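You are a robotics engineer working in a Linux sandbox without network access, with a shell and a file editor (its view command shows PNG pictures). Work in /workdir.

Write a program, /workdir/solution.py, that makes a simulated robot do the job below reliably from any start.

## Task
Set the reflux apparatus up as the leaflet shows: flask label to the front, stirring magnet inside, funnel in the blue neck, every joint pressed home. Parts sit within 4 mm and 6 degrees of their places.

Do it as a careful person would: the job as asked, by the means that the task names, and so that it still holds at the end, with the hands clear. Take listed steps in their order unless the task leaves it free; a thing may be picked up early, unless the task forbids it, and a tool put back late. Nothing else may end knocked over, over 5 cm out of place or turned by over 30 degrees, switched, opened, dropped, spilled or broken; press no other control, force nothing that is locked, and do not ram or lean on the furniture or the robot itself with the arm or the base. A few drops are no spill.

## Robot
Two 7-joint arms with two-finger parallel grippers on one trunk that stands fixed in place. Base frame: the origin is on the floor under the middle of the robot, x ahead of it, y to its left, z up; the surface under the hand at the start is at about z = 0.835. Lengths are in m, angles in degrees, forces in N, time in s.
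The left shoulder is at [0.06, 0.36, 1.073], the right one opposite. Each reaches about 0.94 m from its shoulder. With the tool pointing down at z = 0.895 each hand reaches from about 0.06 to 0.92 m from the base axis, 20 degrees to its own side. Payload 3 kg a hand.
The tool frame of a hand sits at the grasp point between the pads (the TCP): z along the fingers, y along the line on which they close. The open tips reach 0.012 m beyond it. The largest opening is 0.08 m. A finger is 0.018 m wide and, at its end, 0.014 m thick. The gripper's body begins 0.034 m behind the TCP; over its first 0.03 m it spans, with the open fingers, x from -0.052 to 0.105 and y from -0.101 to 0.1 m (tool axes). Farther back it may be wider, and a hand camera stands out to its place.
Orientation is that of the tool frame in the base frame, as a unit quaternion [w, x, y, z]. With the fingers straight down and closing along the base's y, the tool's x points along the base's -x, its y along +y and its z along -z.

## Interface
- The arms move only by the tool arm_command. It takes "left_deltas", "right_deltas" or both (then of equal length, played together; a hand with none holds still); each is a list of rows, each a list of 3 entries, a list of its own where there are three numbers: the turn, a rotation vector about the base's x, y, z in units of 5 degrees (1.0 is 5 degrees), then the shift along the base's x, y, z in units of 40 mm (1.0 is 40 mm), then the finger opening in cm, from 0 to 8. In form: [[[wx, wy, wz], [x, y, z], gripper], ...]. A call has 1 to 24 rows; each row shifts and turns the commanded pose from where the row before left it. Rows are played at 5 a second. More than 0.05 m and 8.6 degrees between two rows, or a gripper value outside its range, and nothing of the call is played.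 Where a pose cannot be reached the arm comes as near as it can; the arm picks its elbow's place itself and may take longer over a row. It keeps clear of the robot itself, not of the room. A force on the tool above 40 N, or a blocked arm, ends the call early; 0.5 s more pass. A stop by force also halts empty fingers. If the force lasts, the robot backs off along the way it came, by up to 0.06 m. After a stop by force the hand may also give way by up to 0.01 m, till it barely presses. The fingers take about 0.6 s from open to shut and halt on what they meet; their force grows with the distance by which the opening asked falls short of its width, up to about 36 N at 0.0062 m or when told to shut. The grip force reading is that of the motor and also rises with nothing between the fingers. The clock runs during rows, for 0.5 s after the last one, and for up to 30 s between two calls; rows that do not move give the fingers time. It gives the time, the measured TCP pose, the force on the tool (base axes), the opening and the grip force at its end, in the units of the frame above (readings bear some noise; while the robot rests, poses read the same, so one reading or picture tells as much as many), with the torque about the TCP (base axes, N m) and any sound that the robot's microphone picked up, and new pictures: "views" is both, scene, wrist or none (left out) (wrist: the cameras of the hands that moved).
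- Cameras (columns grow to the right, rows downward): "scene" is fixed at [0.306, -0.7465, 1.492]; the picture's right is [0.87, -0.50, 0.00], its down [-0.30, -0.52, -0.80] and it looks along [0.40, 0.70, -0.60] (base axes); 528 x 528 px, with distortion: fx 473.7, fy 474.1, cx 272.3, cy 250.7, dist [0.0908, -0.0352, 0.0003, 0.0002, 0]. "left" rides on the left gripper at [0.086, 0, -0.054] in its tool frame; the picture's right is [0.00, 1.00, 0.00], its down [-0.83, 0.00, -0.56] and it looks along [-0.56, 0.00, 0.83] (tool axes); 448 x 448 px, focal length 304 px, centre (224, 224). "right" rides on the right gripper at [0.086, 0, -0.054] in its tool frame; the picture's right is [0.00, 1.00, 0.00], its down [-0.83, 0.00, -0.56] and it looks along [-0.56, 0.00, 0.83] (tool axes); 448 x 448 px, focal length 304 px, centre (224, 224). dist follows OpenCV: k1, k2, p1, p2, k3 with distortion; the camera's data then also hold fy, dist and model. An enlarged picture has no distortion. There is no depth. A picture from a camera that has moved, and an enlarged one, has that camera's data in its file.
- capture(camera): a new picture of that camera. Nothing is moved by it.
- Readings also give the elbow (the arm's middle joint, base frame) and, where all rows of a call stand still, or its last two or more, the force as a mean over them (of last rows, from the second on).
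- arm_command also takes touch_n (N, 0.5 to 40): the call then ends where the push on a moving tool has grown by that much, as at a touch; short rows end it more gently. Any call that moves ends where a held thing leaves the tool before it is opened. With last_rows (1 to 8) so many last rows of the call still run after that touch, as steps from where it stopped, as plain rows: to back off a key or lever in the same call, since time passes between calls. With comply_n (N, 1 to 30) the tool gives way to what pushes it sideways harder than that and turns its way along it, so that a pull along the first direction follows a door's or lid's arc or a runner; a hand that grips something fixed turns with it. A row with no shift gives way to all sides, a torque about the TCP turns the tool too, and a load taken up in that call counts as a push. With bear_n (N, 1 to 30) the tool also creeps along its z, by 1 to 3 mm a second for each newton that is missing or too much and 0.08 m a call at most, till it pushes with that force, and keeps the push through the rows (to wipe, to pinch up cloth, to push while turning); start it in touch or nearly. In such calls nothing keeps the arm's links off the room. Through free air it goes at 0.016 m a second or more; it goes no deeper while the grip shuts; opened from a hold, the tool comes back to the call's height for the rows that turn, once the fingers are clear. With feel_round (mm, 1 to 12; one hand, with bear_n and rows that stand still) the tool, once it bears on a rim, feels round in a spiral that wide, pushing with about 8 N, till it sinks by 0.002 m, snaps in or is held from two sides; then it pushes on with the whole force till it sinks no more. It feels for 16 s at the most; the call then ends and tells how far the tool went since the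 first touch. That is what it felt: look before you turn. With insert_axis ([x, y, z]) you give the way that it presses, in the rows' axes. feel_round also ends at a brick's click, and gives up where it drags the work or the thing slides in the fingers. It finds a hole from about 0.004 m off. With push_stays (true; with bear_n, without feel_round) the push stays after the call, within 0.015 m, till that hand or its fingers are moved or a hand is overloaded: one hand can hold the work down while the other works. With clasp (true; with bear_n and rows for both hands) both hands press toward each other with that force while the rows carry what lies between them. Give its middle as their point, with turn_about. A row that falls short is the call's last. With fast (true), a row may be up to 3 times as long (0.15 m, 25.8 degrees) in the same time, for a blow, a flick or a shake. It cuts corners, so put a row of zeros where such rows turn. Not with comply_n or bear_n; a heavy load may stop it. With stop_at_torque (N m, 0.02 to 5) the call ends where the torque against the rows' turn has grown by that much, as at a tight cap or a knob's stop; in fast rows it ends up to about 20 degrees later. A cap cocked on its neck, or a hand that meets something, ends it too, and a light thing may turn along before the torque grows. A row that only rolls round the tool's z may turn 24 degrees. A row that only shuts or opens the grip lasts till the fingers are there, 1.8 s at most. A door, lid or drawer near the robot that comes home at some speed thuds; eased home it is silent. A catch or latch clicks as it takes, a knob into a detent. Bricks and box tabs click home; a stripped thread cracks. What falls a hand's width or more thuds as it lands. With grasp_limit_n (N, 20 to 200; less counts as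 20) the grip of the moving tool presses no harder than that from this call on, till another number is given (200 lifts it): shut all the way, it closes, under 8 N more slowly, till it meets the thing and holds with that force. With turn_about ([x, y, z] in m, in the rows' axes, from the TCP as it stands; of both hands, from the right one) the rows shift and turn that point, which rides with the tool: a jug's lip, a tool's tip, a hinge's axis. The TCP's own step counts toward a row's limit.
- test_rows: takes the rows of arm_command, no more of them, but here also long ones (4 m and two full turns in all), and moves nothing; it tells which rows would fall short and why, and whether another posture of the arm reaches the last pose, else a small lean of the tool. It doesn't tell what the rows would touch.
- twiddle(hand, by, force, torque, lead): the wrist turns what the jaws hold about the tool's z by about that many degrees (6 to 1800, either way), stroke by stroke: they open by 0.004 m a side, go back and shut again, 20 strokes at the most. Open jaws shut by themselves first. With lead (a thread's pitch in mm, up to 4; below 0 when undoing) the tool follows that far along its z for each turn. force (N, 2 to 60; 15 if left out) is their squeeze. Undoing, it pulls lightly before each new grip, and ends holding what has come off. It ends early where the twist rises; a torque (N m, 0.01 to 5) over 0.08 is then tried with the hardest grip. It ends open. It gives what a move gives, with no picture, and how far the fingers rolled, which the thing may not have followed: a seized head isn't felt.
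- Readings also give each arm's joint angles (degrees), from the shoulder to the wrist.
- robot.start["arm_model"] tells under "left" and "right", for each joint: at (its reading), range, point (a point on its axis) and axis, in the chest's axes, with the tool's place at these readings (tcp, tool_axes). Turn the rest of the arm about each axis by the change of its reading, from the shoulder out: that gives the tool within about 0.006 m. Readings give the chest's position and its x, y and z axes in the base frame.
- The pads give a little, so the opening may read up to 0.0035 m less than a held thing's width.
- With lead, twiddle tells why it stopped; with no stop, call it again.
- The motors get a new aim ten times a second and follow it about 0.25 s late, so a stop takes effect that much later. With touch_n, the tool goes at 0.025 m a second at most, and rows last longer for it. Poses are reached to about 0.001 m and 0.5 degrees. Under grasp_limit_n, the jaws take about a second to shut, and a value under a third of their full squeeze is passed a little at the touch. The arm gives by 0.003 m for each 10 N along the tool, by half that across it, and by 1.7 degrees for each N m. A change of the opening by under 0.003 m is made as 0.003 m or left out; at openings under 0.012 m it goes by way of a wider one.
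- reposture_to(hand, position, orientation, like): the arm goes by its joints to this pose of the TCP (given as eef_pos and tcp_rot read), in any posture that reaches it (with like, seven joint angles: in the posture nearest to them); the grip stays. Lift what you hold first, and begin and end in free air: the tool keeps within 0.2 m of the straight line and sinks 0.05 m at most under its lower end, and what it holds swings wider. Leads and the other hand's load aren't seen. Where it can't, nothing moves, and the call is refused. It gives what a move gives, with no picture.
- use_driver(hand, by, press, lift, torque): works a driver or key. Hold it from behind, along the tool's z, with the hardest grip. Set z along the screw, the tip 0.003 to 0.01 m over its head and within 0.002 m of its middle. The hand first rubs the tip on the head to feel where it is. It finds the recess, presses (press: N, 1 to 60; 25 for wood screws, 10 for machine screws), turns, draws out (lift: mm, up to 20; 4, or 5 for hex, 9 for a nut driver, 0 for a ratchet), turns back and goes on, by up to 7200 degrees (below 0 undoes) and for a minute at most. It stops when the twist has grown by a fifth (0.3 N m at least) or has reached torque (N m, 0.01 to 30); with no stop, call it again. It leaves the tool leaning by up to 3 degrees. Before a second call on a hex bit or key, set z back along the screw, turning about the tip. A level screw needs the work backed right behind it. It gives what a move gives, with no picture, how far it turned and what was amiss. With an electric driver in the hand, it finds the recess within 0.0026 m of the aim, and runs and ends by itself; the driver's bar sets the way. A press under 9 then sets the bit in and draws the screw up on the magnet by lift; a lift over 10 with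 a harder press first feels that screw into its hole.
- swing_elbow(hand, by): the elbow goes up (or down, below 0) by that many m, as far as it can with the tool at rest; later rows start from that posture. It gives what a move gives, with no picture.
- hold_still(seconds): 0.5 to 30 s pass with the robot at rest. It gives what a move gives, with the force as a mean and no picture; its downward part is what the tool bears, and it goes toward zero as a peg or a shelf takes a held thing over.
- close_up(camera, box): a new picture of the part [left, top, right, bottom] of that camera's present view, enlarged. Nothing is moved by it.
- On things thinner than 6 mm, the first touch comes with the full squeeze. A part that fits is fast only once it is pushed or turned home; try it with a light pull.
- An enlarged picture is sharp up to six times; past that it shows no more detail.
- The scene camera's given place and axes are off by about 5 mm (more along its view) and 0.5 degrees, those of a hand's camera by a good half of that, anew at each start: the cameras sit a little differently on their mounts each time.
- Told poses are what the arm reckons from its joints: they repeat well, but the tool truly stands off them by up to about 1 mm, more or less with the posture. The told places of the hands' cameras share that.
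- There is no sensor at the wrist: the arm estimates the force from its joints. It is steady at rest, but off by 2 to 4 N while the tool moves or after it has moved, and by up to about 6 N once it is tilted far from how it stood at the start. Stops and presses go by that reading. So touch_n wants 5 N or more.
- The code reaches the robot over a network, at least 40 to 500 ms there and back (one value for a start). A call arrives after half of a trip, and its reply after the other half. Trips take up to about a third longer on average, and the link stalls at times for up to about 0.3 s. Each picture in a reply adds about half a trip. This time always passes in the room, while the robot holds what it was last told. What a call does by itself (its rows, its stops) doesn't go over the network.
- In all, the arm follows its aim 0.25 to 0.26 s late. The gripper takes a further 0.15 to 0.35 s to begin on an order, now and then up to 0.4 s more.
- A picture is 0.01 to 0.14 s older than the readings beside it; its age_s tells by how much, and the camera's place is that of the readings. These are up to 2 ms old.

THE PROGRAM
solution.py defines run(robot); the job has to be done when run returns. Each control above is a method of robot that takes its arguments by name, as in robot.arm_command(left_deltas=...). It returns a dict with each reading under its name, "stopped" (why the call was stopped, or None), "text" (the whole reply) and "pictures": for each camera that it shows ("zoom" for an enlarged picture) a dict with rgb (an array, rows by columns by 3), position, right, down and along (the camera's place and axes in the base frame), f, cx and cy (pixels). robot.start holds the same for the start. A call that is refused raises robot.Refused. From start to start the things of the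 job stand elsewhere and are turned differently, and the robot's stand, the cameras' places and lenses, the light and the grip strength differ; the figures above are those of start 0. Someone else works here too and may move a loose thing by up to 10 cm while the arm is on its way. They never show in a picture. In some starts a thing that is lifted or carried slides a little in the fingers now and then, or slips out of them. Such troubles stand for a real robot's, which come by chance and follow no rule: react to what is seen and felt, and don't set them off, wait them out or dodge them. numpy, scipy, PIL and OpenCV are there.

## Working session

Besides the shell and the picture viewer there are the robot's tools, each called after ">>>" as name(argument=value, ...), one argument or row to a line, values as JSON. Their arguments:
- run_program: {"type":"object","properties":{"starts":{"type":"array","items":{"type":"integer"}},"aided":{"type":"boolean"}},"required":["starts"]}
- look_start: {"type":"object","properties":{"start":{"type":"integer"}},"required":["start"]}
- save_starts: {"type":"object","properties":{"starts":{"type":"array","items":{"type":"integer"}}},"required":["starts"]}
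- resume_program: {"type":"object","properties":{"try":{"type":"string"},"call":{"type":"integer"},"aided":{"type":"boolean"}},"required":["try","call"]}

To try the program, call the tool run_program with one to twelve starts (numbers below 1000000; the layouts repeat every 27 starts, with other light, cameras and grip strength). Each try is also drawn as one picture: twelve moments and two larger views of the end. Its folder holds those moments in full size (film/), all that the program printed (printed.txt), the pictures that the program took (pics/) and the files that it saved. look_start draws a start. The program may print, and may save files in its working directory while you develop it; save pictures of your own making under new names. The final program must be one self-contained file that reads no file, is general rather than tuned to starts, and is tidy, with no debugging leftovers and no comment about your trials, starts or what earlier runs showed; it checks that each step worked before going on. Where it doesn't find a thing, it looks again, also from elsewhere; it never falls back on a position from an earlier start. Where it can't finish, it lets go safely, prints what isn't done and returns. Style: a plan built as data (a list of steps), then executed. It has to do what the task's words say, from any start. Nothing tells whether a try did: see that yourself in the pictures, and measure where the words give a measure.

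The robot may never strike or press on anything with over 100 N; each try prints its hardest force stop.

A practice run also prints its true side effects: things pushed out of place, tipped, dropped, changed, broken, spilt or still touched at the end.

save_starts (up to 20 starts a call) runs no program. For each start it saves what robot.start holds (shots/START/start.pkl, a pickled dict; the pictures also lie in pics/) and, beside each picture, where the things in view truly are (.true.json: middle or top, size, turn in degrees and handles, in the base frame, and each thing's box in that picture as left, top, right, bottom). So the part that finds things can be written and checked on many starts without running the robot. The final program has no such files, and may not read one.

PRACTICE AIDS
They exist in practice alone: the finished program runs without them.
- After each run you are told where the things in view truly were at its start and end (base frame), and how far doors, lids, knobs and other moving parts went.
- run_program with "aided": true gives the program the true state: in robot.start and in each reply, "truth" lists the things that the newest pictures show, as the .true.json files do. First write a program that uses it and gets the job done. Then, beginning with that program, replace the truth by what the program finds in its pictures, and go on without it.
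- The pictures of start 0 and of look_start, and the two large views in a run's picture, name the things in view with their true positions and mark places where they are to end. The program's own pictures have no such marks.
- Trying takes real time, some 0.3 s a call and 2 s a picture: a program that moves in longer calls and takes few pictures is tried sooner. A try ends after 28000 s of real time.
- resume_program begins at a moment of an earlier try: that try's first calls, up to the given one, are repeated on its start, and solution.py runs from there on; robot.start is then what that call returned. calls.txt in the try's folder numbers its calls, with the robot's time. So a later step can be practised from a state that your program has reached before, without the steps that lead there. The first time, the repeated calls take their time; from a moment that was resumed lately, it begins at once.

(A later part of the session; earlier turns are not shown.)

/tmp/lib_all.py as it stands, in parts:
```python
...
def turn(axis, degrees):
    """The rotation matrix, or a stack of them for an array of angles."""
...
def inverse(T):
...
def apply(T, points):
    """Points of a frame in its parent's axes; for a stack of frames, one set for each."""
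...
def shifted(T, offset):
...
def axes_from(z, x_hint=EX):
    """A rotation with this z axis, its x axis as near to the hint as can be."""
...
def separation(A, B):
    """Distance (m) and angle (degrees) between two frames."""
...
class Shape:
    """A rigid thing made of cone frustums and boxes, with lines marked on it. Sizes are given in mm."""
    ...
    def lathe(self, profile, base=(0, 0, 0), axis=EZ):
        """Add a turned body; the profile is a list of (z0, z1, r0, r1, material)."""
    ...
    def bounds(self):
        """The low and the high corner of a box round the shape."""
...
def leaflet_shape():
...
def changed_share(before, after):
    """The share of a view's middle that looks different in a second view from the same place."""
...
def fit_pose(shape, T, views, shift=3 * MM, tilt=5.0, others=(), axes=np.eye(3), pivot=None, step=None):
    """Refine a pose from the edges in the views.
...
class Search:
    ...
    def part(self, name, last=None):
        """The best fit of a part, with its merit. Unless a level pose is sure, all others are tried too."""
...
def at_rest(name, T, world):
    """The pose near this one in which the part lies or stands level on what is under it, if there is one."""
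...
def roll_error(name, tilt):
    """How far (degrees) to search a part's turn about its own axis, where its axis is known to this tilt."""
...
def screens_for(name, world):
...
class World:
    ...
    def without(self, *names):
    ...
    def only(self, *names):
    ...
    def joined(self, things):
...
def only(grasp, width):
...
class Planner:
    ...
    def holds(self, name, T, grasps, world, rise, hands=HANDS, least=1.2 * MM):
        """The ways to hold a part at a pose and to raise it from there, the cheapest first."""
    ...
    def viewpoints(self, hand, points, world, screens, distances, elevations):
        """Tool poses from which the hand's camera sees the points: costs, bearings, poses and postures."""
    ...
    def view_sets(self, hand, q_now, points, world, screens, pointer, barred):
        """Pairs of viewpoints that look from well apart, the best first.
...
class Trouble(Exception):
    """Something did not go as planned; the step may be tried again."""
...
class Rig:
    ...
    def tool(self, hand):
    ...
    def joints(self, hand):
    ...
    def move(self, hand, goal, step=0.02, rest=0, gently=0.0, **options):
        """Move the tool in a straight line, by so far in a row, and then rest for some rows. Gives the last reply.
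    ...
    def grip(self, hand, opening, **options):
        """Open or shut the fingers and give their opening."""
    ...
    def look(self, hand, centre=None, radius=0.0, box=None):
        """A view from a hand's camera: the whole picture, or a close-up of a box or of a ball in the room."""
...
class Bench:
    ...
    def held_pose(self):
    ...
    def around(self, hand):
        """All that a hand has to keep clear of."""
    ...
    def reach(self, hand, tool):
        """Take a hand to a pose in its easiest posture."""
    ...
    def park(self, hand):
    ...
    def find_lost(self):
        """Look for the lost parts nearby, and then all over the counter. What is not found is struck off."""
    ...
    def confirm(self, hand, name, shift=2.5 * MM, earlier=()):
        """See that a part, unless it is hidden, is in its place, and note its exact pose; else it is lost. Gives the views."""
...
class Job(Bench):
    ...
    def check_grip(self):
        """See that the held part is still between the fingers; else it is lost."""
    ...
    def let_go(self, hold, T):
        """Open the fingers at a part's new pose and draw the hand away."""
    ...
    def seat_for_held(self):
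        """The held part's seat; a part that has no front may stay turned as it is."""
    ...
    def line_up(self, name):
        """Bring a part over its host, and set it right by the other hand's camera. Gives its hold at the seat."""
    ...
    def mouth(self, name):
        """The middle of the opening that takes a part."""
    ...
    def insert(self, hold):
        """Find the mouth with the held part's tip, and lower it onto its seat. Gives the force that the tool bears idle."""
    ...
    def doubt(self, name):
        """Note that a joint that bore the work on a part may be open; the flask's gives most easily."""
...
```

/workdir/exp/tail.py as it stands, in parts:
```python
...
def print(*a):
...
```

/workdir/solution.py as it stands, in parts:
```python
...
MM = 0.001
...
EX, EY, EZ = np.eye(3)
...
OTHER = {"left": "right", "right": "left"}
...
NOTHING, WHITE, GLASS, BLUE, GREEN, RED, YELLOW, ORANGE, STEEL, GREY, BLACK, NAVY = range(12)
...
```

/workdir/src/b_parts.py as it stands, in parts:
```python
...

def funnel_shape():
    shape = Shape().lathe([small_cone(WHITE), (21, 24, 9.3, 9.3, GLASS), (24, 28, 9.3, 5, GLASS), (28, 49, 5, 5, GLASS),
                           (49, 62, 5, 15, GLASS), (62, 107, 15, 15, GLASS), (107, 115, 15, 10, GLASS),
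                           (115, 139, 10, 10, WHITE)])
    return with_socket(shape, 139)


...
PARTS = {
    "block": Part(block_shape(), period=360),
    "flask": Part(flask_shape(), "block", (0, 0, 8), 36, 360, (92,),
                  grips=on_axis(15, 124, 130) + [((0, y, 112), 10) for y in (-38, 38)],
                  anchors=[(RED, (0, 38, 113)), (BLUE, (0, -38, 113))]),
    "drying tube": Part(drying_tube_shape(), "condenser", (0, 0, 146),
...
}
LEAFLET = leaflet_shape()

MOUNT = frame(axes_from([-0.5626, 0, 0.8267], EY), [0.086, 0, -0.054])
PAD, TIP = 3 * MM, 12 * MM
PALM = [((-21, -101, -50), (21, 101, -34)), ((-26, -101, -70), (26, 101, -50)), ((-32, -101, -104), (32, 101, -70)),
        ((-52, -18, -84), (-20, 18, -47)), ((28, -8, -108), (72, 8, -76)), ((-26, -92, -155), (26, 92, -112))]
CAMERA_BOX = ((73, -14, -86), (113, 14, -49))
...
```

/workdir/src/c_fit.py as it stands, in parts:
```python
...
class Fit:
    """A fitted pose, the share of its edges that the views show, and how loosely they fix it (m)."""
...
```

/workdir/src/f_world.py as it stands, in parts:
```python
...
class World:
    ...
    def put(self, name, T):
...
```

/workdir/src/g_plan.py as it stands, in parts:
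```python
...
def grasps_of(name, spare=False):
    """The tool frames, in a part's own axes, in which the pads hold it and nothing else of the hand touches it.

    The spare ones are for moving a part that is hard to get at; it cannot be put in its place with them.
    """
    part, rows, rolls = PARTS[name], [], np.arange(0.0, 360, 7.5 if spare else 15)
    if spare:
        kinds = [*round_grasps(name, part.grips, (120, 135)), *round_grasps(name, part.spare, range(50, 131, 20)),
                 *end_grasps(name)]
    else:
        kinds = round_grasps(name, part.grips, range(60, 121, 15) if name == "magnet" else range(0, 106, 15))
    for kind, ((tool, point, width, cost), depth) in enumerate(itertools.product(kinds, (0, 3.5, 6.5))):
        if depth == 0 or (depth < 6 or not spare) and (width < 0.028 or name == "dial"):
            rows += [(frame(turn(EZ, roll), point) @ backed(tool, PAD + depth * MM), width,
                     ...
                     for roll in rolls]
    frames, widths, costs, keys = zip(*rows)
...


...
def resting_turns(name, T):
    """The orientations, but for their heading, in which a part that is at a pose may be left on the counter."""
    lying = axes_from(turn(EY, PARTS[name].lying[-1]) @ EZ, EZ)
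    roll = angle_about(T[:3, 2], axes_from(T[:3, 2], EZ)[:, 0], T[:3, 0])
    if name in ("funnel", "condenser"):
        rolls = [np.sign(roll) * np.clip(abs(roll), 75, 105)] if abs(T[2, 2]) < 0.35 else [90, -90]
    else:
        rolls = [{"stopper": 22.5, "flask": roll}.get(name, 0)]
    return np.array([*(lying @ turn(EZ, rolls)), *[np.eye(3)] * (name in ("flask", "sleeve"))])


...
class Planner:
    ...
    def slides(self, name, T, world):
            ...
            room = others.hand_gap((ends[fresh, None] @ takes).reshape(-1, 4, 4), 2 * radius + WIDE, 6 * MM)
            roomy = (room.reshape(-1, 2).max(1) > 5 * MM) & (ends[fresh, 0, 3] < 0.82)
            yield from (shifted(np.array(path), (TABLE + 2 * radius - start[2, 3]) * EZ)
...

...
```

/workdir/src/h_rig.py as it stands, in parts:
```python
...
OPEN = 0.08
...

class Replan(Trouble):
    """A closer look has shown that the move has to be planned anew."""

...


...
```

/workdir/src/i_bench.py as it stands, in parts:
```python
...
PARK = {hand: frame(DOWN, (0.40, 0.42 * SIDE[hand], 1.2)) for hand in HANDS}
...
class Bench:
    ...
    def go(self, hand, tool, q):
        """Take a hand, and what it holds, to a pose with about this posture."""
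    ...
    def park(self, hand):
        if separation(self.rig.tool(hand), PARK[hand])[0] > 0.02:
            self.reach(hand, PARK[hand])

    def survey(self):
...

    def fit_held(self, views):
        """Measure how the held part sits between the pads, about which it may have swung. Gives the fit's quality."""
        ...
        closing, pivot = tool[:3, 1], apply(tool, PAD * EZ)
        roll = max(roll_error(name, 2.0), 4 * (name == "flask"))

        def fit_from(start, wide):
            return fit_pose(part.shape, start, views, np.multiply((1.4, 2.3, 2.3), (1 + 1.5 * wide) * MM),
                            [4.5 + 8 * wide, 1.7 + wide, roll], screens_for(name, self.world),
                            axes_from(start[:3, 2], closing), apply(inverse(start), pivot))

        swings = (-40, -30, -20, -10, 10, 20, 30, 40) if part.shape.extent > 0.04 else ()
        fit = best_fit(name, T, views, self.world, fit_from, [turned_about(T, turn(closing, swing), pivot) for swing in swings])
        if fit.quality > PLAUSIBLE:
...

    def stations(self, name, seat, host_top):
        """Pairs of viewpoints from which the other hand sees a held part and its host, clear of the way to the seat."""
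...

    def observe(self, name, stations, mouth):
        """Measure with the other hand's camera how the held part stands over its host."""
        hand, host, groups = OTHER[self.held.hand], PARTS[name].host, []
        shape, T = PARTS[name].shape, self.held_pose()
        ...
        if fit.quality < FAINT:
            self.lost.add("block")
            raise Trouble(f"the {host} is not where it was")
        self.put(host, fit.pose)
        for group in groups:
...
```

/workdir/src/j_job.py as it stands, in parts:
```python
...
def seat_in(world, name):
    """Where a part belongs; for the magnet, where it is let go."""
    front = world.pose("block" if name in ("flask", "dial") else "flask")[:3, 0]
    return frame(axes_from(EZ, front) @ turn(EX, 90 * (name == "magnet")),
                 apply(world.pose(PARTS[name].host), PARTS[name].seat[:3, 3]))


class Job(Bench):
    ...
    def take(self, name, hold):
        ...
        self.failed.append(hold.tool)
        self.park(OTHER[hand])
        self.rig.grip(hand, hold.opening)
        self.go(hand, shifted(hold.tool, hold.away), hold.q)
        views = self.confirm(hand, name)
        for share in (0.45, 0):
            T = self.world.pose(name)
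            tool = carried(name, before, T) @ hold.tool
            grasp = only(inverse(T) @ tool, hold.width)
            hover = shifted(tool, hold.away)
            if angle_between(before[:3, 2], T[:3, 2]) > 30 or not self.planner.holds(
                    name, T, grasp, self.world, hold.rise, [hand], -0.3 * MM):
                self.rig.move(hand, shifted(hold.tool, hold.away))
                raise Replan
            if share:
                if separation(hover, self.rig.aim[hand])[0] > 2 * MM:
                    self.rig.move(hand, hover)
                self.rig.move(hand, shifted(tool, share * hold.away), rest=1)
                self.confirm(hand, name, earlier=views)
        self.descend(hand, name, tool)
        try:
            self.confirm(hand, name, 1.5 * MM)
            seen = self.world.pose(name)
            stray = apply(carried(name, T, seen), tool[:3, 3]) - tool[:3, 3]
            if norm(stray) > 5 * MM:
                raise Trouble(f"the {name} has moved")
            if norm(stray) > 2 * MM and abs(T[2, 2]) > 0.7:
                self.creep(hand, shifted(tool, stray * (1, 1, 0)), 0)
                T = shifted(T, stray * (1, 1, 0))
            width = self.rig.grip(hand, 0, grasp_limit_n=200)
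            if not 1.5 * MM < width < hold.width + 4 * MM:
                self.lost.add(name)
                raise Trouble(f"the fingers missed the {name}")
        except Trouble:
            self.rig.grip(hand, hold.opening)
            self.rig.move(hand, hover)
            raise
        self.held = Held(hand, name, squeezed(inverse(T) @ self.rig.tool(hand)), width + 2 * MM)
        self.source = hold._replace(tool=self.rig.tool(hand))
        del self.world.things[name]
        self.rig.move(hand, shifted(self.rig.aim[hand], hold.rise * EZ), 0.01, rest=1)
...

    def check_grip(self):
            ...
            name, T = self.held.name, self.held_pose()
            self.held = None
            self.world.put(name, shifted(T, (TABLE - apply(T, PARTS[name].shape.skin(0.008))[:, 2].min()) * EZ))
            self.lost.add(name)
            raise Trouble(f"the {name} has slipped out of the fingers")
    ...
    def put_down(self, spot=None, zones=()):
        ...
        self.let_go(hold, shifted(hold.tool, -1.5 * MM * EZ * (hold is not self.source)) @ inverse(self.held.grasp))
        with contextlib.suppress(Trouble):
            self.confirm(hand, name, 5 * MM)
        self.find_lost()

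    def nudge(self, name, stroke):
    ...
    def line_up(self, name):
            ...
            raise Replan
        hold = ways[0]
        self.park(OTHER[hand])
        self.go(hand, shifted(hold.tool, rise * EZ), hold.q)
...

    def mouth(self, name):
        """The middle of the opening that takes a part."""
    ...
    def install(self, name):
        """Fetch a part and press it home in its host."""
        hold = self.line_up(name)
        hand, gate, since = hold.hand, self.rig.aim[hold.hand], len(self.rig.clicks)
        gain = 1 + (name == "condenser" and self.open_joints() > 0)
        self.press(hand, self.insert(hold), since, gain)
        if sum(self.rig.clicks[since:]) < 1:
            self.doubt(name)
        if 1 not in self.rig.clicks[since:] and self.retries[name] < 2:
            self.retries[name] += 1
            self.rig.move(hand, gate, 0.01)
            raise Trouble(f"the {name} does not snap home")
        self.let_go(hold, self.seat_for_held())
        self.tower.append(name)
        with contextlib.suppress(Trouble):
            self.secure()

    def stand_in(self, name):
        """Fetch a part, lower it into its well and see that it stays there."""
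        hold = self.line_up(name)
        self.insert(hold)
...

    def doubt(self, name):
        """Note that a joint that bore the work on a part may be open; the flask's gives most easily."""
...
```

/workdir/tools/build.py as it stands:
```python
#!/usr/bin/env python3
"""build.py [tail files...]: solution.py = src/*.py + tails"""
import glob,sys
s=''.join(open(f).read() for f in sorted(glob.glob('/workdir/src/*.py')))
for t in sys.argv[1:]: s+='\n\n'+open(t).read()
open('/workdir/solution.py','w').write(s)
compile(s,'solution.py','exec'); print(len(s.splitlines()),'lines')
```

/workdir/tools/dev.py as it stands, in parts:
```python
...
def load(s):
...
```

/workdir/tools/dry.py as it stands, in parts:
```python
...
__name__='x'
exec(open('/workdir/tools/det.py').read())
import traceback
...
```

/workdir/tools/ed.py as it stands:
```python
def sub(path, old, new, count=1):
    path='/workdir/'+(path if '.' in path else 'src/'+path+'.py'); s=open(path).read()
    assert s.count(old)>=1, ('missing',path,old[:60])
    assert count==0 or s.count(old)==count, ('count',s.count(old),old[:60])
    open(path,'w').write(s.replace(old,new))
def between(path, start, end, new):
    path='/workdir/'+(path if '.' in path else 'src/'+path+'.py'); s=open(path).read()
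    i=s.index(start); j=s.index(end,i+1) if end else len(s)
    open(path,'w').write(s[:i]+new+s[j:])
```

```bash
cd /workdir && cat > /tmp/e1.py <<'EOF'
import sys; sys.path.insert(0,'/workdir/tools')
from ed import *
# 5 slides
sub('g_plan','(ends[fresh, 0, 3] < 0.82)','(ends[fresh, 0, 3] < max(0.82, start[0, 3] + 0.04))')
# 6 upside-down
sub('g_plan','range(50, 131, 20)','range(50, 151, 20)')
sub('g_plan','''    """The orientations, but for their heading, in which a part that is at a pose may be left on the counter."""
    lying = axes_from(turn(EY, PARTS[name].lying[-1]) @ EZ, EZ)
''','''    """The orientations, but for their heading, in which a part that is at a pose may be left on the counter.

    A small one that stands on its head may be left aslant, to roll onto its side.
    """
    lying = axes_from(turn(EY, PARTS[name].lying[-1]) @ EZ, EZ)
    aslant = T[2, 2] < -0.7 and name in ("stopper", "adaptor")
''')
sub('g_plan','''*[np.eye(3)] * (name in ("flask", "sleeve"))])''','''*[np.eye(3)] * (name in ("flask", "sleeve")),
                     *[turn(EY, 25) @ lying] * aslant])''')
# 4 park
sub('i_bench','''        if separation(self.rig.tool(hand), PARK[hand])[0] > 0.02:
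            self.reach(hand, PARK[hand])
''','''        """Take a hand out of the way; the other one goes first where it bars that."""
        if separation(self.rig.tool(hand), PARK[hand])[0] > 0.02:
            try:
                self.reach(hand, PARK[hand])
            except NoWay:
                self.reach(OTHER[hand], PARK[OTHER[hand]])
                self.reach(hand, PARK[hand])
''')
# 2 fit_held
sub('i_bench','''        roll = max(roll_error(name, 2.0), 4 * (name == "flask"))

        def fit_from(start, wide):
            return fit_pose(part.shape, start, views, np.multiply((1.4, 2.3, 2.3), (1 + 1.5 * wide) * MM),
                            [4.5 + 8 * wide, 1.7 + wide, roll], screens_for(name, self.world),
                            axes_from(start[:3, 2], closing), apply(inverse(start), pivot))
''','''        roll = max(roll_error(name, 2.0), 4 * (name == "flask"))

        def fit_from(start, wide):
            scale = 0.5 if name == "magnet" else 1 + 1.5 * wide
            fit = fit_pose(part.shape, start, views, np.multiply((1.4, 2.3, 2.3), scale * MM),
                           [4.5 + 8 * wide, 1.7 + wide, roll], screens_for(name, self.world),
                           axes_from(start[:3, 2], closing), apply(inverse(start), pivot))
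            return fit if part.shape.distance(apply(inverse(fit.pose) @ tool, BETWEEN_PADS)).min() < 2 * MM else Fit(start)
''')
sub('b_parts','''PAD, TIP = 3 * MM, 12 * MM
''','''PAD, TIP = 3 * MM, 12 * MM
BETWEEN_PADS = np.array([(x, 0, z) for x in (-8, -4, 0, 4, 8) for z in (-5, -1, 3, 7, 11)]) * MM
''')
# 3 stations / observe
between('i_bench','    def stations(self','        hand, host, groups =','''    def in_the_way(self, hold):
        """All that the free hand has to keep clear of while the other one goes to a hold and away from it."""
        shift = hold.tool[:3, 3] - self.rig.tool(hold.hand)[:3, 3]
        offsets = shift / 2, shift, shift + hold.away / 2, shift + hold.away
        return self.around(OTHER[hold.hand]).joined({
            (key, k): (body, shifted(pose, offset))
            for key, (body, pose) in self.rig.body(hold.hand).items() for k, offset in enumerate(offsets)})

    def stations(self, name, hold, mouth):
        """Pairs of viewpoints from which the other hand sees a held part and its host."""
        hand, shape, T = OTHER[self.held.hand], PARTS[name].shape, self.held_pose()
        tip = apply(T, shape.bounds[0] * EZ) if name != "magnet" else T[:3, 3]
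        points = np.array([mouth, mouth + 4 * MM * EZ, tip, tip + 8 * MM * EZ, apply(T, shape.middle)])
        screens = screens_for(name, self.around(hand).without(PARTS[name].host, "flask", "block"))
        pointer = None if PARTS[name].pointer is None else (apply(T, PARTS[name].pointer), [*screens, (shape, T)])
        return self.planner.view_sets(hand, self.rig.joints(hand), points, self.in_the_way(hold), screens, pointer, self.barred)

    def watch_flask(self, hold, place):
        """Bring the free hand's camera to where it sees a place in the flask from above. Gives whether it came there."""
        hand = OTHER[hold.hand]
        screens = [*screens_for("flask", self.around(hand).without("block")), (NECKS, self.world.pose("flask"))]
        points = place + 0.012 * np.array([EX, -EX, EY, -EY, 0 * EZ])
        costs, _, tools, q = self.planner.viewpoints(hand, points, self.in_the_way(hold), screens, (0.3, 0.36), (52, 44))
        for k in np.argsort(costs + 0.004 * abs(q - self.rig.joints(hand)).max(1))[:40:5]:
            with contextlib.suppress(NoWay):
                self.go(hand, tools[k], q[k])
                return True
        return False

    def observe(self, name, stations, mouth):
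        """Measure with the other hand's camera how the held part stands over its host. Gives whether that part shows well."""
''')
sub('i_bench','''            self.lost.add("block")
            raise Trouble(f"the {host} is not where it was")
''','''            raise Unseen(f"the {host} is not where it was")
''')
sub('h_rig','''class Replan(Trouble):''','''class Unseen(Trouble):
    """A part does not show where it should."""


class Replan(Trouble):''')
sub('b_parts','''def funnel_shape():''','''def necks_shape():
    shape = Shape().lathe([(93, 135.5, 15, 15, GLASS)])
    return shape.lathe([(80, 123, 10, 10, GLASS)], (0, 38, 0)).lathe([(80, 123, 10, 10, GLASS)], (0, -38, 0))


def funnel_shape():''')
sub('b_parts','LEAFLET = leaflet_shape()','LEAFLET, NECKS = leaflet_shape(), necks_shape()')
between('j_job','        hold = ways[0]\n        self.park(OTHER[hand])','    def mouth(','''        self.park(OTHER[hand])
        self.go(hand, shifted(ways[0].tool, rise * EZ), ways[0].q)
        self.check_grip()
        self.rig.grip(OTHER[hand], OPEN)
        misses = []
        for stations in self.stations(name, ways[0], self.mouth(name)):
            try:
                for _ in range(4):
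                    seen, misses = self.observe(name, stations, self.mouth(name)), []
                    self.check_grip()
                    if not seen:
                        break
                    stations.reverse()
                    distance, angle = separation(self.held_pose(), shifted(self.seat_for_held(), rise * EZ))
                    hold = self.hover(rise)
                    if distance < 4 * MM and angle < 3:
                        return hold
            except NoWay:
                continue
            except Unseen as miss:
                self.barred += [q for _, q in stations[:1]]
                misses.append(miss)
                if len(misses) == 2:
                    break
        if misses:
            self.lost.add("block")
            raise misses[-1]
        return self.hover(rise)

    def hover(self, rise):
        """Set the held part straight over its seat, from close by. Gives its hold at the seat."""
        (hand, name, grasp, width), seat = self.held, self.seat_for_held()
        ways = self.planner.holds(name, seat, only(grasp, width), self.world, rise, [hand], -MM)
        if not ways or separation(self.held_pose(), seat)[1] > 25:
            raise Replan
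        self.rig.move(hand, shifted(ways[0].tool, rise * EZ), 0.01, rest=1)
        return ways[0]

''')
sub('j_job','''        self.held = None
        self.world.put(name, T)
''','''        self.held, self.barred = None, []
        self.world.put(name, T)
''')
# 1 magnet
between('j_job','        hold = self.line_up(name)\n        self.insert(hold)\n        bottom =','    def doubt(','''        hold = self.line_up(name)
        bottom = shifted(self.seat_for_held(), -0.134 * EZ)
        eye = OTHER[hold.hand] if self.watch_flask(hold, bottom[:3, 3]) else hold.hand
        self.insert(hold)
        before = self.rig.look(eye, bottom[:3, 3], 0.03)
        self.rig.grip(hold.hand, hold.opening)
        arrived = changed_share(before, self.rig.look(eye, bottom[:3, 3], 0.03)) > 0.01
        self.let_go(hold, bottom)
        if not arrived:
            self.lost.add(name)
            self.find_lost()
            T = self.world.pose(name) if name in self.world.things else bottom
            if separation(T, bottom)[0] > 0.05 and at_rest(name, T, self.world) is not None:
                raise Trouble(f"the {name} has missed the flask")
            self.world.put(name, bottom)
        self.tower.append(name)

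''')
# 6b follow up
sub('j_job','''        with contextlib.suppress(Trouble):
            self.confirm(hand, name, 5 * MM)
        self.find_lost()
''','''        self.follow_up(hand, name)
''',2)
sub('i_bench','''    def fit_held(self''','''    def follow_up(self, hand, name):
        """Find a part that has just been left on the counter; it may have rolled or toppled."""
        with contextlib.suppress(Trouble):
            self.confirm(hand, name, 5 * MM)
        if at_rest(name, self.world.pose(name), self.world) is None:
            self.lost.add(name)
        self.find_lost()

    def fit_held(self''')
# 7 flask yaw
sub('j_job','''    front = world.pose("block" if name in ("flask", "dial") else "flask")[:3, 0]
''','''    front = world.pose("block")[:3, 0] - EX if name in ("flask", "dial") else world.pose("flask")[:3, 0]
''')
EOF
python3 /tmp/e1.py && cat /tmp/srchA.txt /tmp/srchB.txt
```

```text
036s15 flas q0.70 m0.43 e2/0d; ?ther q0.79 m0.68 e1/0d; ?funn q0.58 m0.43 e2/0d; ?dial q0.79 m0.74 e1/0d; 27s
036s16 flas q0.75 m0.46 e1/0d; ?ther q0.83 m0.71 e1/0d; ?funn q0.66 m0.47 e0/0d; 61s
035s28 flas q0.71 m0.49 e1/0d; ?ther q0.77 m0.59 e2/1d; magn q0.60 m0.49 e1/0d; 30s
035s30 ?flas q0.83 m0.53 e1/0d; ?ther q0.86 m0.74 e1/0d; 40s
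035s31 flas q0.72 m0.49 e1/0d; ?ther q0.82 m0.68 e1/0d; ?funn q0.67 m0.47 e2/1d; 45s
```

```bash
cd /workdir && sed -i 's/-0.134 \* EZ/-0.14 * EZ/' src/j_job.py && grep -l "slipped" runs/*/log.txt | head -20; grep -h "held thing\|left the tool\|leaves" runs/*/log.txt | head; grep -h "STOP" runs/03[45]*/log.txt | sed 's/.*STOP//' | cut -c1-60 | sed 's/[0-9.]\+/N/g' | sort | uniq -c | sort -rn | head
```

```text
[370 492s c118]   STOP arm_command stopped in row 2 (left hand): the held thing left the tool; the commanded pose is now the 
[107 258s c230]   STOP arm_command stopped in row 6 (hing left the tool {'left': [-0.1, 1.6, 2.3]}
      9  arm_command stopped in row N ( TOUCH {'right': [-N, N, 
      6  arm_command stopped in row N ( TOUCH {'right': [N, N, N
      4  arm_command stopped in row N (nd bears again, or is held fr
      3  arm_command stopped in row N ( TOUCH {'right': [N, -N, 
      3  arm_command stopped in row N ( TOUCH {'right': [-N, -N,
      2  arm_command stopped in row N (TOUCH {'left': [-N, N, -N
      1  arm_command stopped in row N (hing left the tool {'left': [
      1  arm_command stopped in row N (TOUCH {'left': [-N, N, N
      1  arm_command stopped in row N (TOUCH {'left': [-N, -N, N
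      1  arm_command stopped in row N  TOUCH {'left': [N, N, N
```

```bash
cd /workdir && sleep 400; cat /tmp/srchA.txt /tmp/srchB.txt
```

```text
036s15 flas q0.70 m0.43 e2/0d; ?ther q0.79 m0.68 e1/0d; ?funn q0.58 m0.43 e2/0d; ?dial q0.79 m0.74 e1/0d; 27s
036s16 flas q0.75 m0.46 e1/0d; ?ther q0.83 m0.71 e1/0d; ?funn q0.66 m0.47 e0/0d; 61s
036s17 flas q0.73 m0.47 e3/0d; ?ther q0.78 m0.65 e2/0d; ?funn q0.58 m0.42 e2/1d; 62s
036s18 ?flas q0.62 m0.39 e2/0d; ?ther q0.78 m0.68 e1/0d; ?funn q0.50 m0.36 e2/1d; ?magn q0.68 m0.55 e1/0d; 59s
036s19 flas q0.75 m0.49 e3/0d; ?ther q0.79 m0.66 e2/0d; ?funn q0.53 m0.39 e2/1d; !!dial q0.88 m0.81 e4/0d; 69s
036s20 flas q0.69 m0.44 e1/0d; ?ther q0.78 m0.64 e2/0d; ?funn q0.59 m0.45 e2/0d; ?magn q0.66 m0.58 e2/0d; 95s
036s21 flas q0.71 m0.45 e1/0d; ?ther q0.81 m0.69 e1/0d; !!?magn q0.75 m0.60 e4/0d; 85s
035s28 flas q0.71 m0.49 e1/0d; ?ther q0.77 m0.59 e2/1d; magn q0.60 m0.49 e1/0d; 30s
035s30 ?flas q0.83 m0.53 e1/0d; ?ther q0.86 m0.74 e1/0d; 40s
035s31 flas q0.72 m0.49 e1/0d; ?ther q0.82 m0.68 e1/0d; ?funn q0.67 m0.47 e2/1d; 45s
035s32 flas q0.71 m0.48 e1/0d; ?ther q0.74 m0.62 e2/1d; ?funn q0.60 m0.26 e2/0d; 84s
035s33 flas q0.71 m0.48 e1/0d; ?ther q0.78 m0.62 e1/0d; 87s
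035s34 ?ther q0.77 m0.60 e1/0d; 69s
035s35 ?ther q0.81 m0.57 e2/1d; ?magn q0.62 m0.59 e3/0d; 97s
```

```bash
cd /workdir && grep -l "left the tool" runs/*/log.txt; for f in $(grep -l "left the tool" runs/*/log.txt); do grep -B8 -A8 "left the tool" $f | cut -c1-170; echo; done
```

```text
runs/015_start0/log.txt
runs/035_start28/log.txt
[326 442s c115]   refit dial q0.87 0.8mm 0.5d
[329 445s c115]   held dial q0.80 tip [-0.2  0.2  3.2] 1.9d w30.3
[349 469s c117]   host block q0.85 [0.81 0.85 0.93 0.84] [ 0.2  0.1 -0.2] 0.3d
[349 469s c117]   held dial q0.79 tip [ 2.7 -0.4  1.3] 2.1d w30.3
[350 471s c118]  lined left tilt90 cost0.00 keyNone open52
[351 473s c118]   trim tip-seat [-0.3 -0.3 33.4] 0.1d F[ 0.8 -1.8  1.2] w30.3
[355 477s c118]   trimmed tip-seat [-0.5 -0.4 33.3] 0.1d F[ 0.1 -0.4  0.4] w30.3
[356 478s c118]   press tip-seat [-0.4 -0.3  0.8] 0.1d F[ 1.5 -0.3  0.2] w30.3
[370 492s c118]   STOP arm_command stopped in row 2 (left hand): the held thing left the tool; the commanded pose is now the 
[370 492s c118]   pressed False tip-seat [  0.8  -0.  -25. ] 1.3d F[0.1 0.2 1. ] w2.7
[370 492s c118] !! dial NO SNAP
[373 498s c118] STEP stirring magnet into the flask
[373 498s c118]  take magnet right tilt15 cost1.00 key(False, 11, 0) open30
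[388 516s c118]   refit magnet q0.71 7.6mm 22.9d
[388 516s c125]  take sleeve right tilt1 cost0.34 key(False, 46, 0) open40
[392 527s c125]   refit sleeve q0.55 2.3mm 0.5d
[392 527s c125]   refit sleeve q0.45 2.2mm 0.6d

[72 180s c226]   refit adaptor q0.57 1.8mm 1.0d err[-4 -1  0]
[75 186s c226]   held adaptor q0.65 tip [-2.4  0.6  3.1] 3.5d w18.7 err[-4 -1  3]
[75 186s c226]  put_down adaptor [655.4 177.2 845.1]
[85 205s c227]   refit adaptor q0.88 1.7mm 1.4d err[-2 -1  1]
[85 205s c227]   refit adaptor q0.58 1.0mm 1.3d err[-3 -1  0]
[85 205s c229]  drag left 3.76 129.3mm 77.2d
[99 233s c229]   refit block q0.72 1.4mm 0.1d err[-1  2  0] yaw+0
[101 238s c230]   refit block q0.73 0.6mm 0.4d err[-1  1  0] yaw+1
[107 258s c230]   STOP arm_command stopped in row 6 (hing left the tool {'left': [-0.1, 1.6, 2.3]}
[110 261s c230]   refit block q0.84 4.6mm 0.3d err[0 0 0] yaw+0
[110 261s c230] STEP flask into the block, label to the front
[110 261s c234]  take flask right tilt49 cost0.51 key(False, 153, np.float64(105.0)) open40
[123 287s c235]   refit flask q0.69 2.3mm 1.1d err[-1 -1  1]
[123 287s c235]   refit flask q0.69 2.3mm 1.2d err[-1 -1  1]
[123 287s c236]   refit flask q0.45 0.4mm 0.5d err[-1 -1  1]
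[123 287s c236]   refit flask q0.49 0.2mm 0.3d err[-1 -1  1]
[123 287s c236]   refit flask q0.69 0.0mm 5.6d err[-1 -1  1]
```

```bash
cd /workdir && sleep 330; tail -n +8 /tmp/srchA.txt; tail -n +8 /tmp/srchB.txt; cat tools/srch.py | head -50
```

```text
036s22 flas q0.72 m0.48 e2/0d; ?ther q0.79 m0.67 e1/0d; ?funn q0.61 m0.21 e1/1d; 99s
036s23 flas q0.71 m0.49 e1/0d; ?ther q0.75 m0.60 e2/1d; ?funn q0.58 m0.42 e1/0d; ?dial q0.83 m0.75 e1/1d; 97s
036s24 flas q0.78 m0.50 e1/0d; ?ther q0.79 m0.67 e1/0d; ?funn q0.69 m0.49 e2/1d; 101s
036s25 flas q0.69 m0.45 e2/0d; ?ther q0.81 m0.68 e1/0d; ?funn q0.60 m0.43 e2/1d; 104s
035s36 ?ther q0.84 m0.66 e0/0d; 103s
035s37 flas q0.72 m0.50 e2/0d; ?ther q0.77 m0.60 e2/0d; magn q0.60 m0.49 e3/0d; 96s
035s38 flas q0.75 m0.49 e0/0d; ?ther q0.81 m0.67 e1/0d; ?funn q0.66 m0.49 e1/1d; 99s
035s40 flas q0.72 m0.49 e0/0d; ?ther q0.79 m0.67 e1/0d; 82s
# srch.py [-only name] RUN[:call] ... replay a search
__name__='x'
exec(open('/workdir/tools/det.py').read())
import json
def mkviews(L):
    V=[]
    for rgb,pose,f,c,tcp,told in L:
        v=View.__new__(View);v.rgb,v.pose,v.f,v.centre,v.tcp,v.told_axes,v.size=rgb,pose,f,c,tcp,told,rgb.shape[0]
        v.screens=[(hand_shape(80,False),frame(told@MOUNT[:3,:3].T,tcp))];V.append(v)
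    return V
def mkworld(poses): return World({n:(PARTS[n].shape if n in PARTS else FURNITURE.get(n,LEAFLET),T) for n,T in poses.items()})
def sload(c):
    run,_,call=c.partition(':');run=run.replace('s','_start');d=pickle.load(open('/workdir/runs/%s/search_%s.pkl'%(run,call or 39),'rb'))
    s=int(run.split('start')[1])%27;tr=d.get('truth')
    if not tr:
        tr=truths(load(s)) if s<12 else {t['name']:t for f in glob.glob('/workdir/shots/%d/pics/*.true.json'%s) for t in (lambda j:j['things'] if isinstance(j,dict) else j)(json.load(open(f)))}
    return d,mkviews(d['views']),mkworld(d['poses']),tr,run
def terr(n,T,tr):
    t=tr.get(TN[n])
    if not t or 'centre' not in t: return 0,0
    P=PARTS[n];sk=P.shape.middle*EZ if n=='flask' else P.shape.middle
    return np.linalg.norm(apply(T,sk)-t['centre'])*1e3,(abs(angle_between(T[:3,2],EZ)-t['tilt']) if n!='magnet' and 'tilt' in t else 0)
def replay(c):
    d,V,W,tr,run=sload(c);t0=time.time();out=c
    j=Bench.__new__(Bench);j.world,j.tower,j.lost,j.held=W,d['tower'],set(d['names']),None
    res={};P0,B0=Search.part,Search.block
    def part(S,n,*a):
        t=time.time();r=P0(S,n,*a);res[n]=r,time.time()-t;return r
    def block(S):
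        t=time.time();r=B0(S);res['block']=r,time.time()-t;return r
    Search.part,Search.block=part,block
    j.search(d['names'],V,*d['args']);Search.part,Search.block=P0,B0
    for n,((f,m),t) in res.items():
        e,a=terr(n,f.pose,tr);bad=e>3.5 or a>6
        if bad or n in j.lost or m<.5 or '-v' in sys.argv: out+=' %s%s%s q%.2f m%.2f e%.0f/%.0fd;'%('!!'*int(bad),'?'*(n in j.lost),n[:4],f.quality,m,e,a)
    print(out,'%.0fs'%(time.time()-t0),flush=True)
    if ':' not in c: pickle.dump(dict(k=1,tower=['block'],poses={n:T for n,(s,T) in j.world.things.items()}),open('/workdir/runs/%s/world.pkl'%run,'wb'))
    return j,V,tr
if sys.argv[0].endswith('srch.py'):
    for c in sys.argv[1:]:
        if c[0]!='-': replay(c)
```

```bash
cd /workdir && sleep 75; tail -n 1 /tmp/srchA.txt; tail -n 1 /tmp/srchB.txt; python3 tools/build.py exp/tail.py; grep -n "solution\|src" tools/det.py | head; python3 - <<'EOF'
import json,glob
for s in range(15,27):
    T={t['name']:t for f in glob.glob('/workdir/shots/%d/pics/*.true.json'%s) for t in (lambda j:j['things'] if isinstance(j,dict) else j)(json.load(open(f)))}
    print(s,' '.join('%s(%.0f,%.0f,%.0f|%.0f)'%(n.split()[-1][:5],*[1e3*x for x in t['centre']],t.get('tilt',-1)) for n,t in T.items() if 'centre' in t and n.split()[-1][:5] in('flask','funne','conde','block','stopp','tube','bung','adapt')))
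EOF
```

```text
036s26 cond q0.62 m0.46 e1/0d; 142s
035s41 flas q0.78 m0.49 e0/0d; ?ther q0.80 m0.71 e0/0d; 86s
3061 lines
15 block(661,-177,864|0) flask(643,29,902|0) adapt(796,-356,845|90) funne(733,-360,917|0) stopp(925,-537,845|73) conde(812,-80,848|90) tube(665,-393,847|90) bung(822,-473,845|77)
16 block(787,-68,864|0) flask(715,149,902|0) adapt(671,15,845|90) funne(738,-365,903|27) stopp(660,-338,845|73) conde(589,-130,848|90) tube(803,-188,847|90) bung(615,21,845|77)
17 block(777,-47,864|0) flask(679,164,884|92) adapt(827,-356,845|90) funne(733,-210,917|0) stopp(652,-11,845|73) conde(680,-274,848|90) tube(781,-396,847|90) bung(611,54,845|77)
18 block(577,-244,864|0) flask(592,-38,902|0) adapt(795,-460,845|90) funne(683,-410,917|0) stopp(707,-335,845|73) conde(792,-252,848|90) tube(721,-246,847|90) bung(784,-394,845|77)
19 block(787,-58,864|0) flask(648,168,884|92) adapt(678,-297,845|90) funne(733,-210,917|0) stopp(811,-334,845|73) conde(561,-152,848|90) tube(832,-249,847|90) bung(580,38,845|77)
20 
21 
22 
23 
24 
25 
26 
```

```bash
cd /workdir && head -12 tools/det.py; (OMP_NUM_THREADS=1 nohup python3 -W ignore tools/dry.py -f 036_start{16,18,20,22,24,26}/world.pkl > /tmp/dryA.txt 2>&1 &) ; (OMP_NUM_THREADS=1 nohup python3 -W ignore tools/dry.py -f 036_start{15,17,19,21,23,25}/world.pkl > /tmp/dryB.txt 2>&1 &) ; sleep 420; cat /tmp/dryA.txt /tmp/dryB.txt
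```

```text
exec(open('/workdir/tools/dev.py').read())
TN={'block':'heating block','flask':'three-neck flask','condenser':'coil condenser','funnel':'dropping funnel','drying tube':'drying tube','thermometer':'stem thermometer','bung':'vented bung','stopper':'funnel stopper','sleeve':'rubber sleeve','adaptor':'thermometer adaptor','dial':'dial thermometer','magnet':'stirring magnet'}
def sviews(s):
    D=load(s);V=[]
    for v in D:
        if v['tag']=='survey':
            w=calview(s,v); w.screens=[(hand_shape(80,False),w.pose@inverse(MOUNT))]; V.append(w)
    return D,V
def gtworld(s,V=None):
    W=World();p=f'/tmp/room{s}.pkl'
    if not os.path.exists(p):
        V=V or sviews(s)[1];S=Search(V,W);r=S.racks().pose
036_start16/world.pkl FAIL at block 24s |  ~~~~~~~~~~^^^^^^^^^^^^^^^^^^^^^^
  File "/tmp/lib_all.py", line 2586, in fetch
    cost, hold, spot = self.planner.relay(name, T, picks, seats, self.world, future, dict(zones))
                       ~~~~~~~~~~~~~~~~~~^^^^^^^^^^^^^^^^^^^^^^^^^^^^^^^^^^^^^^^^^^^^^^^^^^^^^^^^
  File "/tmp/lib_all.py", line 1818, in relay
    for pose, cost in self.spots(name, T, world.joined(zones), hands) if picks else ():
                      ~~~~~~~~~~^^^^^^^^^^^^^^^^^^^^^^^^^^^^^^^^^^^^^
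  File "/tmp/lib_all.py", line 1788, in spots
    turns = (turn(EZ, np.arange(0, 360, 30))[:, None] @ resting_turns(name, T)).reshape(-1, 3, 3)
                                                        ~~~~~~~~~~~~~^^^^^^^^^
  File "/tmp/lib_all.py", line 1576, in resting_turns
    *[turn(EY, 25) @ lying] * aslant])
     ~~~~~~~~~~~~~~~~~~~~~~~^~~~~~~~
TypeError: can't multiply sequence by non-int of type 'numpy.bool'

036_start18/world.pkl FAIL at block 27s |  ~~~~~~~~~~^^^^^^^^^^^^^^^^^^^^^^
  File "/tmp/lib_all.py", line 2586, in fetch
    cost, hold, spot = self.planner.relay(name, T, picks, seats, self.world, future, dict(zones))
                       ~~~~~~~~~~~~~~~~~~^^^^^^^^^^^^^^^^^^^^^^^^^^^^^^^^^^^^^^^^^^^^^^^^^^^^^^^^
  File "/tmp/lib_all.py", line 1818, in relay
    for pose, cost in self.spots(name, T, world.joined(zones), hands) if picks else ():
                      ~~~~~~~~~~^^^^^^^^^^^^^^^^^^^^^^^^^^^^^^^^^^^^^
  File "/tmp/lib_all.py", line 1788, in spots
    turns = (turn(EZ, np.arange(0, 360, 30))[:, None] @ resting_turns(name, T)).reshape(-1, 3, 3)
                                                        ~~~~~~~~~~~~~^^^^^^^^^
  File "/tmp/lib_all.py", line 1576, in resting_turns
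    *[turn(EY, 25) @ lying] * aslant])
     ~~~~~~~~~~~~~~~~~~~~~~~^~~~~~~~
TypeError: can't multiply sequence by non-int of type 'numpy.bool'

036_start20/world.pkl FAIL at block 21s |  ~~~~~~~~~~^^^^^^^^^^^^^^^^^^^^^^
  File "/tmp/lib_all.py", line 2586, in fetch
    cost, hold, spot = self.planner.relay(name, T, picks, seats, self.world, future, dict(zones))
                       ~~~~~~~~~~~~~~~~~~^^^^^^^^^^^^^^^^^^^^^^^^^^^^^^^^^^^^^^^^^^^^^^^^^^^^^^^^
  File "/tmp/lib_all.py", line 1818, in relay
    for pose, cost in self.spots(name, T, world.joined(zones), hands) if picks else ():
                      ~~~~~~~~~~^^^^^^^^^^^^^^^^^^^^^^^^^^^^^^^^^^^^^
  File "/tmp/lib_all.py", line 1788, in spots
    turns = (turn(EZ, np.arange(0, 360, 30))[:, None] @ resting_turns(name, T)).reshape(-1, 3, 3)
                                                        ~~~~~~~~~~~~~^^^^^^^^^
  File "/tmp/lib_all.py", line 1576, in resting_turns
    *[turn(EY, 25) @ lying] * aslant])
     ~~~~~~~~~~~~~~~~~~~~~~~^~~~~~~~
TypeError: can't multiply sequence by non-int of type 'numpy.bool'

036_start22/world.pkl FAIL at block 24s | nudge cond 2.0 100mm15d  ~~~~~~~~~~^^^^^^^^^^^^^^^^^^^^^^
  File "/tmp/lib_all.py", line 2586, in fetch
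    cost, hold, spot = self.planner.relay(name, T, picks, seats, self.world, future, dict(zones))
                       ~~~~~~~~~~~~~~~~~~^^^^^^^^^^^^^^^^^^^^^^^^^^^^^^^^^^^^^^^^^^^^^^^^^^^^^^^^
  File "/tmp/lib_all.py", line 1818, in relay
    for pose, cost in self.spots(name, T, world.joined(zones), hands) if picks else ():
                      ~~~~~~~~~~^^^^^^^^^^^^^^^^^^^^^^^^^^^^^^^^^^^^^
  File "/tmp/lib_all.py", line 1788, in spots
    turns = (turn(EZ, np.arange(0, 360, 30))[:, None] @ resting_turns(name, T)).reshape(-1, 3, 3)
                                                        ~~~~~~~~~~~~~^^^^^^^^^
  File "/tmp/lib_all.py", line 1576, in resting_turns
    *[turn(EY, 25) @ lying] * aslant])
     ~~~~~~~~~~~~~~~~~~~~~~~^~~~~~~~
TypeError: can't multiply sequence by non-int of type 'numpy.bool'

036_start24/world.pkl FAIL at block 45s | ^^^^^^^^^^^^^^^^^^^^^^^^^^^^^^^^^
  File "/tmp/lib_all.py", line 2586, in fetch
    cost, hold, spot = self.planner.relay(name, T, picks, seats, self.world, future, dict(zones))
                       ~~~~~~~~~~~~~~~~~~^^^^^^^^^^^^^^^^^^^^^^^^^^^^^^^^^^^^^^^^^^^^^^^^^^^^^^^^
  File "/tmp/lib_all.py", line 1818, in relay
    for pose, cost in self.spots(name, T, world.joined(zones), hands) if picks else ():
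                      ~~~~~~~~~~^^^^^^^^^^^^^^^^^^^^^^^^^^^^^^^^^^^^^
  File "/tmp/lib_all.py", line 1788, in spots
    turns = (turn(EZ, np.arange(0, 360, 30))[:, None] @ resting_turns(name, T)).reshape(-1, 3, 3)
                                                        ~~~~~~~~~~~~~^^^^^^^^^
  File "/tmp/lib_all.py", line 1576, in resting_turns
    *[turn(EY, 25) @ lying] * aslant])
     ~~~~~~~~~~~~~~~~~~~~~~~^~~~~~~~
TypeError: can't multiply sequence by non-int of type 'numpy.bool'

036_start26/world.pkl FAIL at block 15s |  ~~~~~~~~~~^^^^^^^^^^^^^^^^^^^^^^
  File "/tmp/lib_all.py", line 2586, in fetch
    cost, hold, spot = self.planner.relay(name, T, picks, seats, self.world, future, dict(zones))
                       ~~~~~~~~~~~~~~~~~~^^^^^^^^^^^^^^^^^^^^^^^^^^^^^^^^^^^^^^^^^^^^^^^^^^^^^^^^
  File "/tmp/lib_all.py", line 1818, in relay
    for pose, cost in self.spots(name, T, world.joined(zones), hands) if picks else ():
                      ~~~~~~~~~~^^^^^^^^^^^^^^^^^^^^^^^^^^^^^^^^^^^^^
  File "/tmp/lib_all.py", line 1788, in spots
    turns = (turn(EZ, np.arange(0, 360, 30))[:, None] @ resting_turns(name, T)).reshape(-1, 3, 3)
                                                        ~~~~~~~~~~~~~^^^^^^^^^
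  File "/tmp/lib_all.py", line 1576, in resting_turns
    *[turn(EY, 25) @ lying] * aslant])
     ~~~~~~~~~~~~~~~~~~~~~~~^~~~~~~~
TypeError: can't multiply sequence by non-int of type 'numpy.bool'

036_start15/world.pkl FAIL at block 31s |  ~~~~~~~~~~^^^^^^^^^^^^^^^^^^^^^^
  File "/tmp/lib_all.py", line 2586, in fetch
    cost, hold, spot = self.planner.relay(name, T, picks, seats, self.world, future, dict(zones))
                       ~~~~~~~~~~~~~~~~~~^^^^^^^^^^^^^^^^^^^^^^^^^^^^^^^^^^^^^^^^^^^^^^^^^^^^^^^^
  File "/tmp/lib_all.py", line 1818, in relay
    for pose, cost in self.spots(name, T, world.joined(zones), hands) if picks else ():
                      ~~~~~~~~~~^^^^^^^^^^^^^^^^^^^^^^^^^^^^^^^^^^^^^
  File "/tmp/lib_all.py", line 1788, in spots
    turns = (turn(EZ, np.arange(0, 360, 30))[:, None] @ resting_turns(name, T)).reshape(-1, 3, 3)
                                                        ~~~~~~~~~~~~~^^^^^^^^^
  File "/tmp/lib_all.py", line 1576, in resting_turns
    *[turn(EY, 25) @ lying] * aslant])
     ~~~~~~~~~~~~~~~~~~~~~~~^~~~~~~~
TypeError: can't multiply sequence by non-int of type 'numpy.bool'

036_start17/world.pkl FAIL at block 19s |  ~~~~~~~~~~^^^^^^^^^^^^^^^^^^^^^^
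  File "/tmp/lib_all.py", line 2586, in fetch
    cost, hold, spot = self.planner.relay(name, T, picks, seats, self.world, future, dict(zones))
                       ~~~~~~~~~~~~~~~~~~^^^^^^^^^^^^^^^^^^^^^^^^^^^^^^^^^^^^^^^^^^^^^^^^^^^^^^^^
  File "/tmp/lib_all.py", line 1818, in relay
    for pose, cost in self.spots(name, T, world.joined(zones), hands) if picks else ():
                      ~~~~~~~~~~^^^^^^^^^^^^^^^^^^^^^^^^^^^^^^^^^^^^^
  File "/tmp/lib_all.py", line 1788, in spots
    turns = (turn(EZ, np.arange(0, 360, 30))[:, None] @ resting_turns(name, T)).reshape(-1, 3, 3)
                                                        ~~~~~~~~~~~~~^^^^^^^^^
  File "/tmp/lib_all.py", line 1576, in resting_turns
    *[turn(EY, 25) @ lying] * aslant])
     ~~~~~~~~~~~~~~~~~~~~~~~^~~~~~~~
TypeError: can't multiply sequence by non-int of type 'numpy.bool'

036_start19/world.pkl FAIL at block 23s |  ~~~~~~~~~~^^^^^^^^^^^^^^^^^^^^^^
  File "/tmp/lib_all.py", line 2586, in fetch
    cost, hold, spot = self.planner.relay(name, T, picks, seats, self.world, future, dict(zones))
                       ~~~~~~~~~~~~~~~~~~^^^^^^^^^^^^^^^^^^^^^^^^^^^^^^^^^^^^^^^^^^^^^^^^^^^^^^^^
  File "/tmp/lib_all.py", line 1818, in relay
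    for pose, cost in self.spots(name, T, world.joined(zones), hands) if picks else ():
                      ~~~~~~~~~~^^^^^^^^^^^^^^^^^^^^^^^^^^^^^^^^^^^^^
  File "/tmp/lib_all.py", line 1788, in spots
    turns = (turn(EZ, np.arange(0, 360, 30))[:, None] @ resting_turns(name, T)).reshape(-1, 3, 3)
                                                        ~~~~~~~~~~~~~^^^^^^^^^
  File "/tmp/lib_all.py", line 1576, in resting_turns
    *[turn(EY, 25) @ lying] * aslant])
     ~~~~~~~~~~~~~~~~~~~~~~~^~~~~~~~
TypeError: can't multiply sequence by non-int of type 'numpy.bool'

036_start21/world.pkl FAIL at block 16s |  ~~~~~~~~~~^^^^^^^^^^^^^^^^^^^^^^
  File "/tmp/lib_all.py", line 2586, in fetch
    cost, hold, spot = self.planner.relay(name, T, picks, seats, self.world, future, dict(zones))
                       ~~~~~~~~~~~~~~~~~~^^^^^^^^^^^^^^^^^^^^^^^^^^^^^^^^^^^^^^^^^^^^^^^^^^^^^^^^
  File "/tmp/lib_all.py", line 1818, in relay
    for pose, cost in self.spots(name, T, world.joined(zones), hands) if picks else ():
                      ~~~~~~~~~~^^^^^^^^^^^^^^^^^^^^^^^^^^^^^^^^^^^^^
  File "/tmp/lib_all.py", line 1788, in spots
    turns = (turn(EZ, np.arange(0, 360, 30))[:, None] @ resting_turns(name, T)).reshape(-1, 3, 3)
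                                                        ~~~~~~~~~~~~~^^^^^^^^^
  File "/tmp/lib_all.py", line 1576, in resting_turns
    *[turn(EY, 25) @ lying] * aslant])
     ~~~~~~~~~~~~~~~~~~~~~~~^~~~~~~~
TypeError: can't multiply sequence by non-int of type 'numpy.bool'

036_start23/world.pkl FAIL at block 21s |  ~~~~~~~~~~^^^^^^^^^^^^^^^^^^^^^^
  File "/tmp/lib_all.py", line 2586, in fetch
    cost, hold, spot = self.planner.relay(name, T, picks, seats, self.world, future, dict(zones))
                       ~~~~~~~~~~~~~~~~~~^^^^^^^^^^^^^^^^^^^^^^^^^^^^^^^^^^^^^^^^^^^^^^^^^^^^^^^^
  File "/tmp/lib_all.py", line 1818, in relay
    for pose, cost in self.spots(name, T, world.joined(zones), hands) if picks else ():
                      ~~~~~~~~~~^^^^^^^^^^^^^^^^^^^^^^^^^^^^^^^^^^^^^
  File "/tmp/lib_all.py", line 1788, in spots
    turns = (turn(EZ, np.arange(0, 360, 30))[:, None] @ resting_turns(name, T)).reshape(-1, 3, 3)
                                                        ~~~~~~~~~~~~~^^^^^^^^^
  File "/tmp/lib_all.py", line 1576, in resting_turns
    *[turn(EY, 25) @ lying] * aslant])
     ~~~~~~~~~~~~~~~~~~~~~~~^~~~~~~~
TypeError: can't multiply sequence by non-int of type 'numpy.bool'

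036_start25/world.pkl FAIL at block 22s |  ~~~~~~~~~~^^^^^^^^^^^^^^^^^^^^^^
  File "/tmp/lib_all.py", line 2586, in fetch
    cost, hold, spot = self.planner.relay(name, T, picks, seats, self.world, future, dict(zones))
                       ~~~~~~~~~~~~~~~~~~^^^^^^^^^^^^^^^^^^^^^^^^^^^^^^^^^^^^^^^^^^^^^^^^^^^^^^^^
  File "/tmp/lib_all.py", line 1818, in relay
    for pose, cost in self.spots(name, T, world.joined(zones), hands) if picks else ():
                      ~~~~~~~~~~^^^^^^^^^^^^^^^^^^^^^^^^^^^^^^^^^^^^^
  File "/tmp/lib_all.py", line 1788, in spots
    turns = (turn(EZ, np.arange(0, 360, 30))[:, None] @ resting_turns(name, T)).reshape(-1, 3, 3)
                                                        ~~~~~~~~~~~~~^^^^^^^^^
  File "/tmp/lib_all.py", line 1576, in resting_turns
    *[turn(EY, 25) @ lying] * aslant])
     ~~~~~~~~~~~~~~~~~~~~~~~^~~~~~~~
TypeError: can't multiply sequence by non-int of type 'numpy.bool'
```

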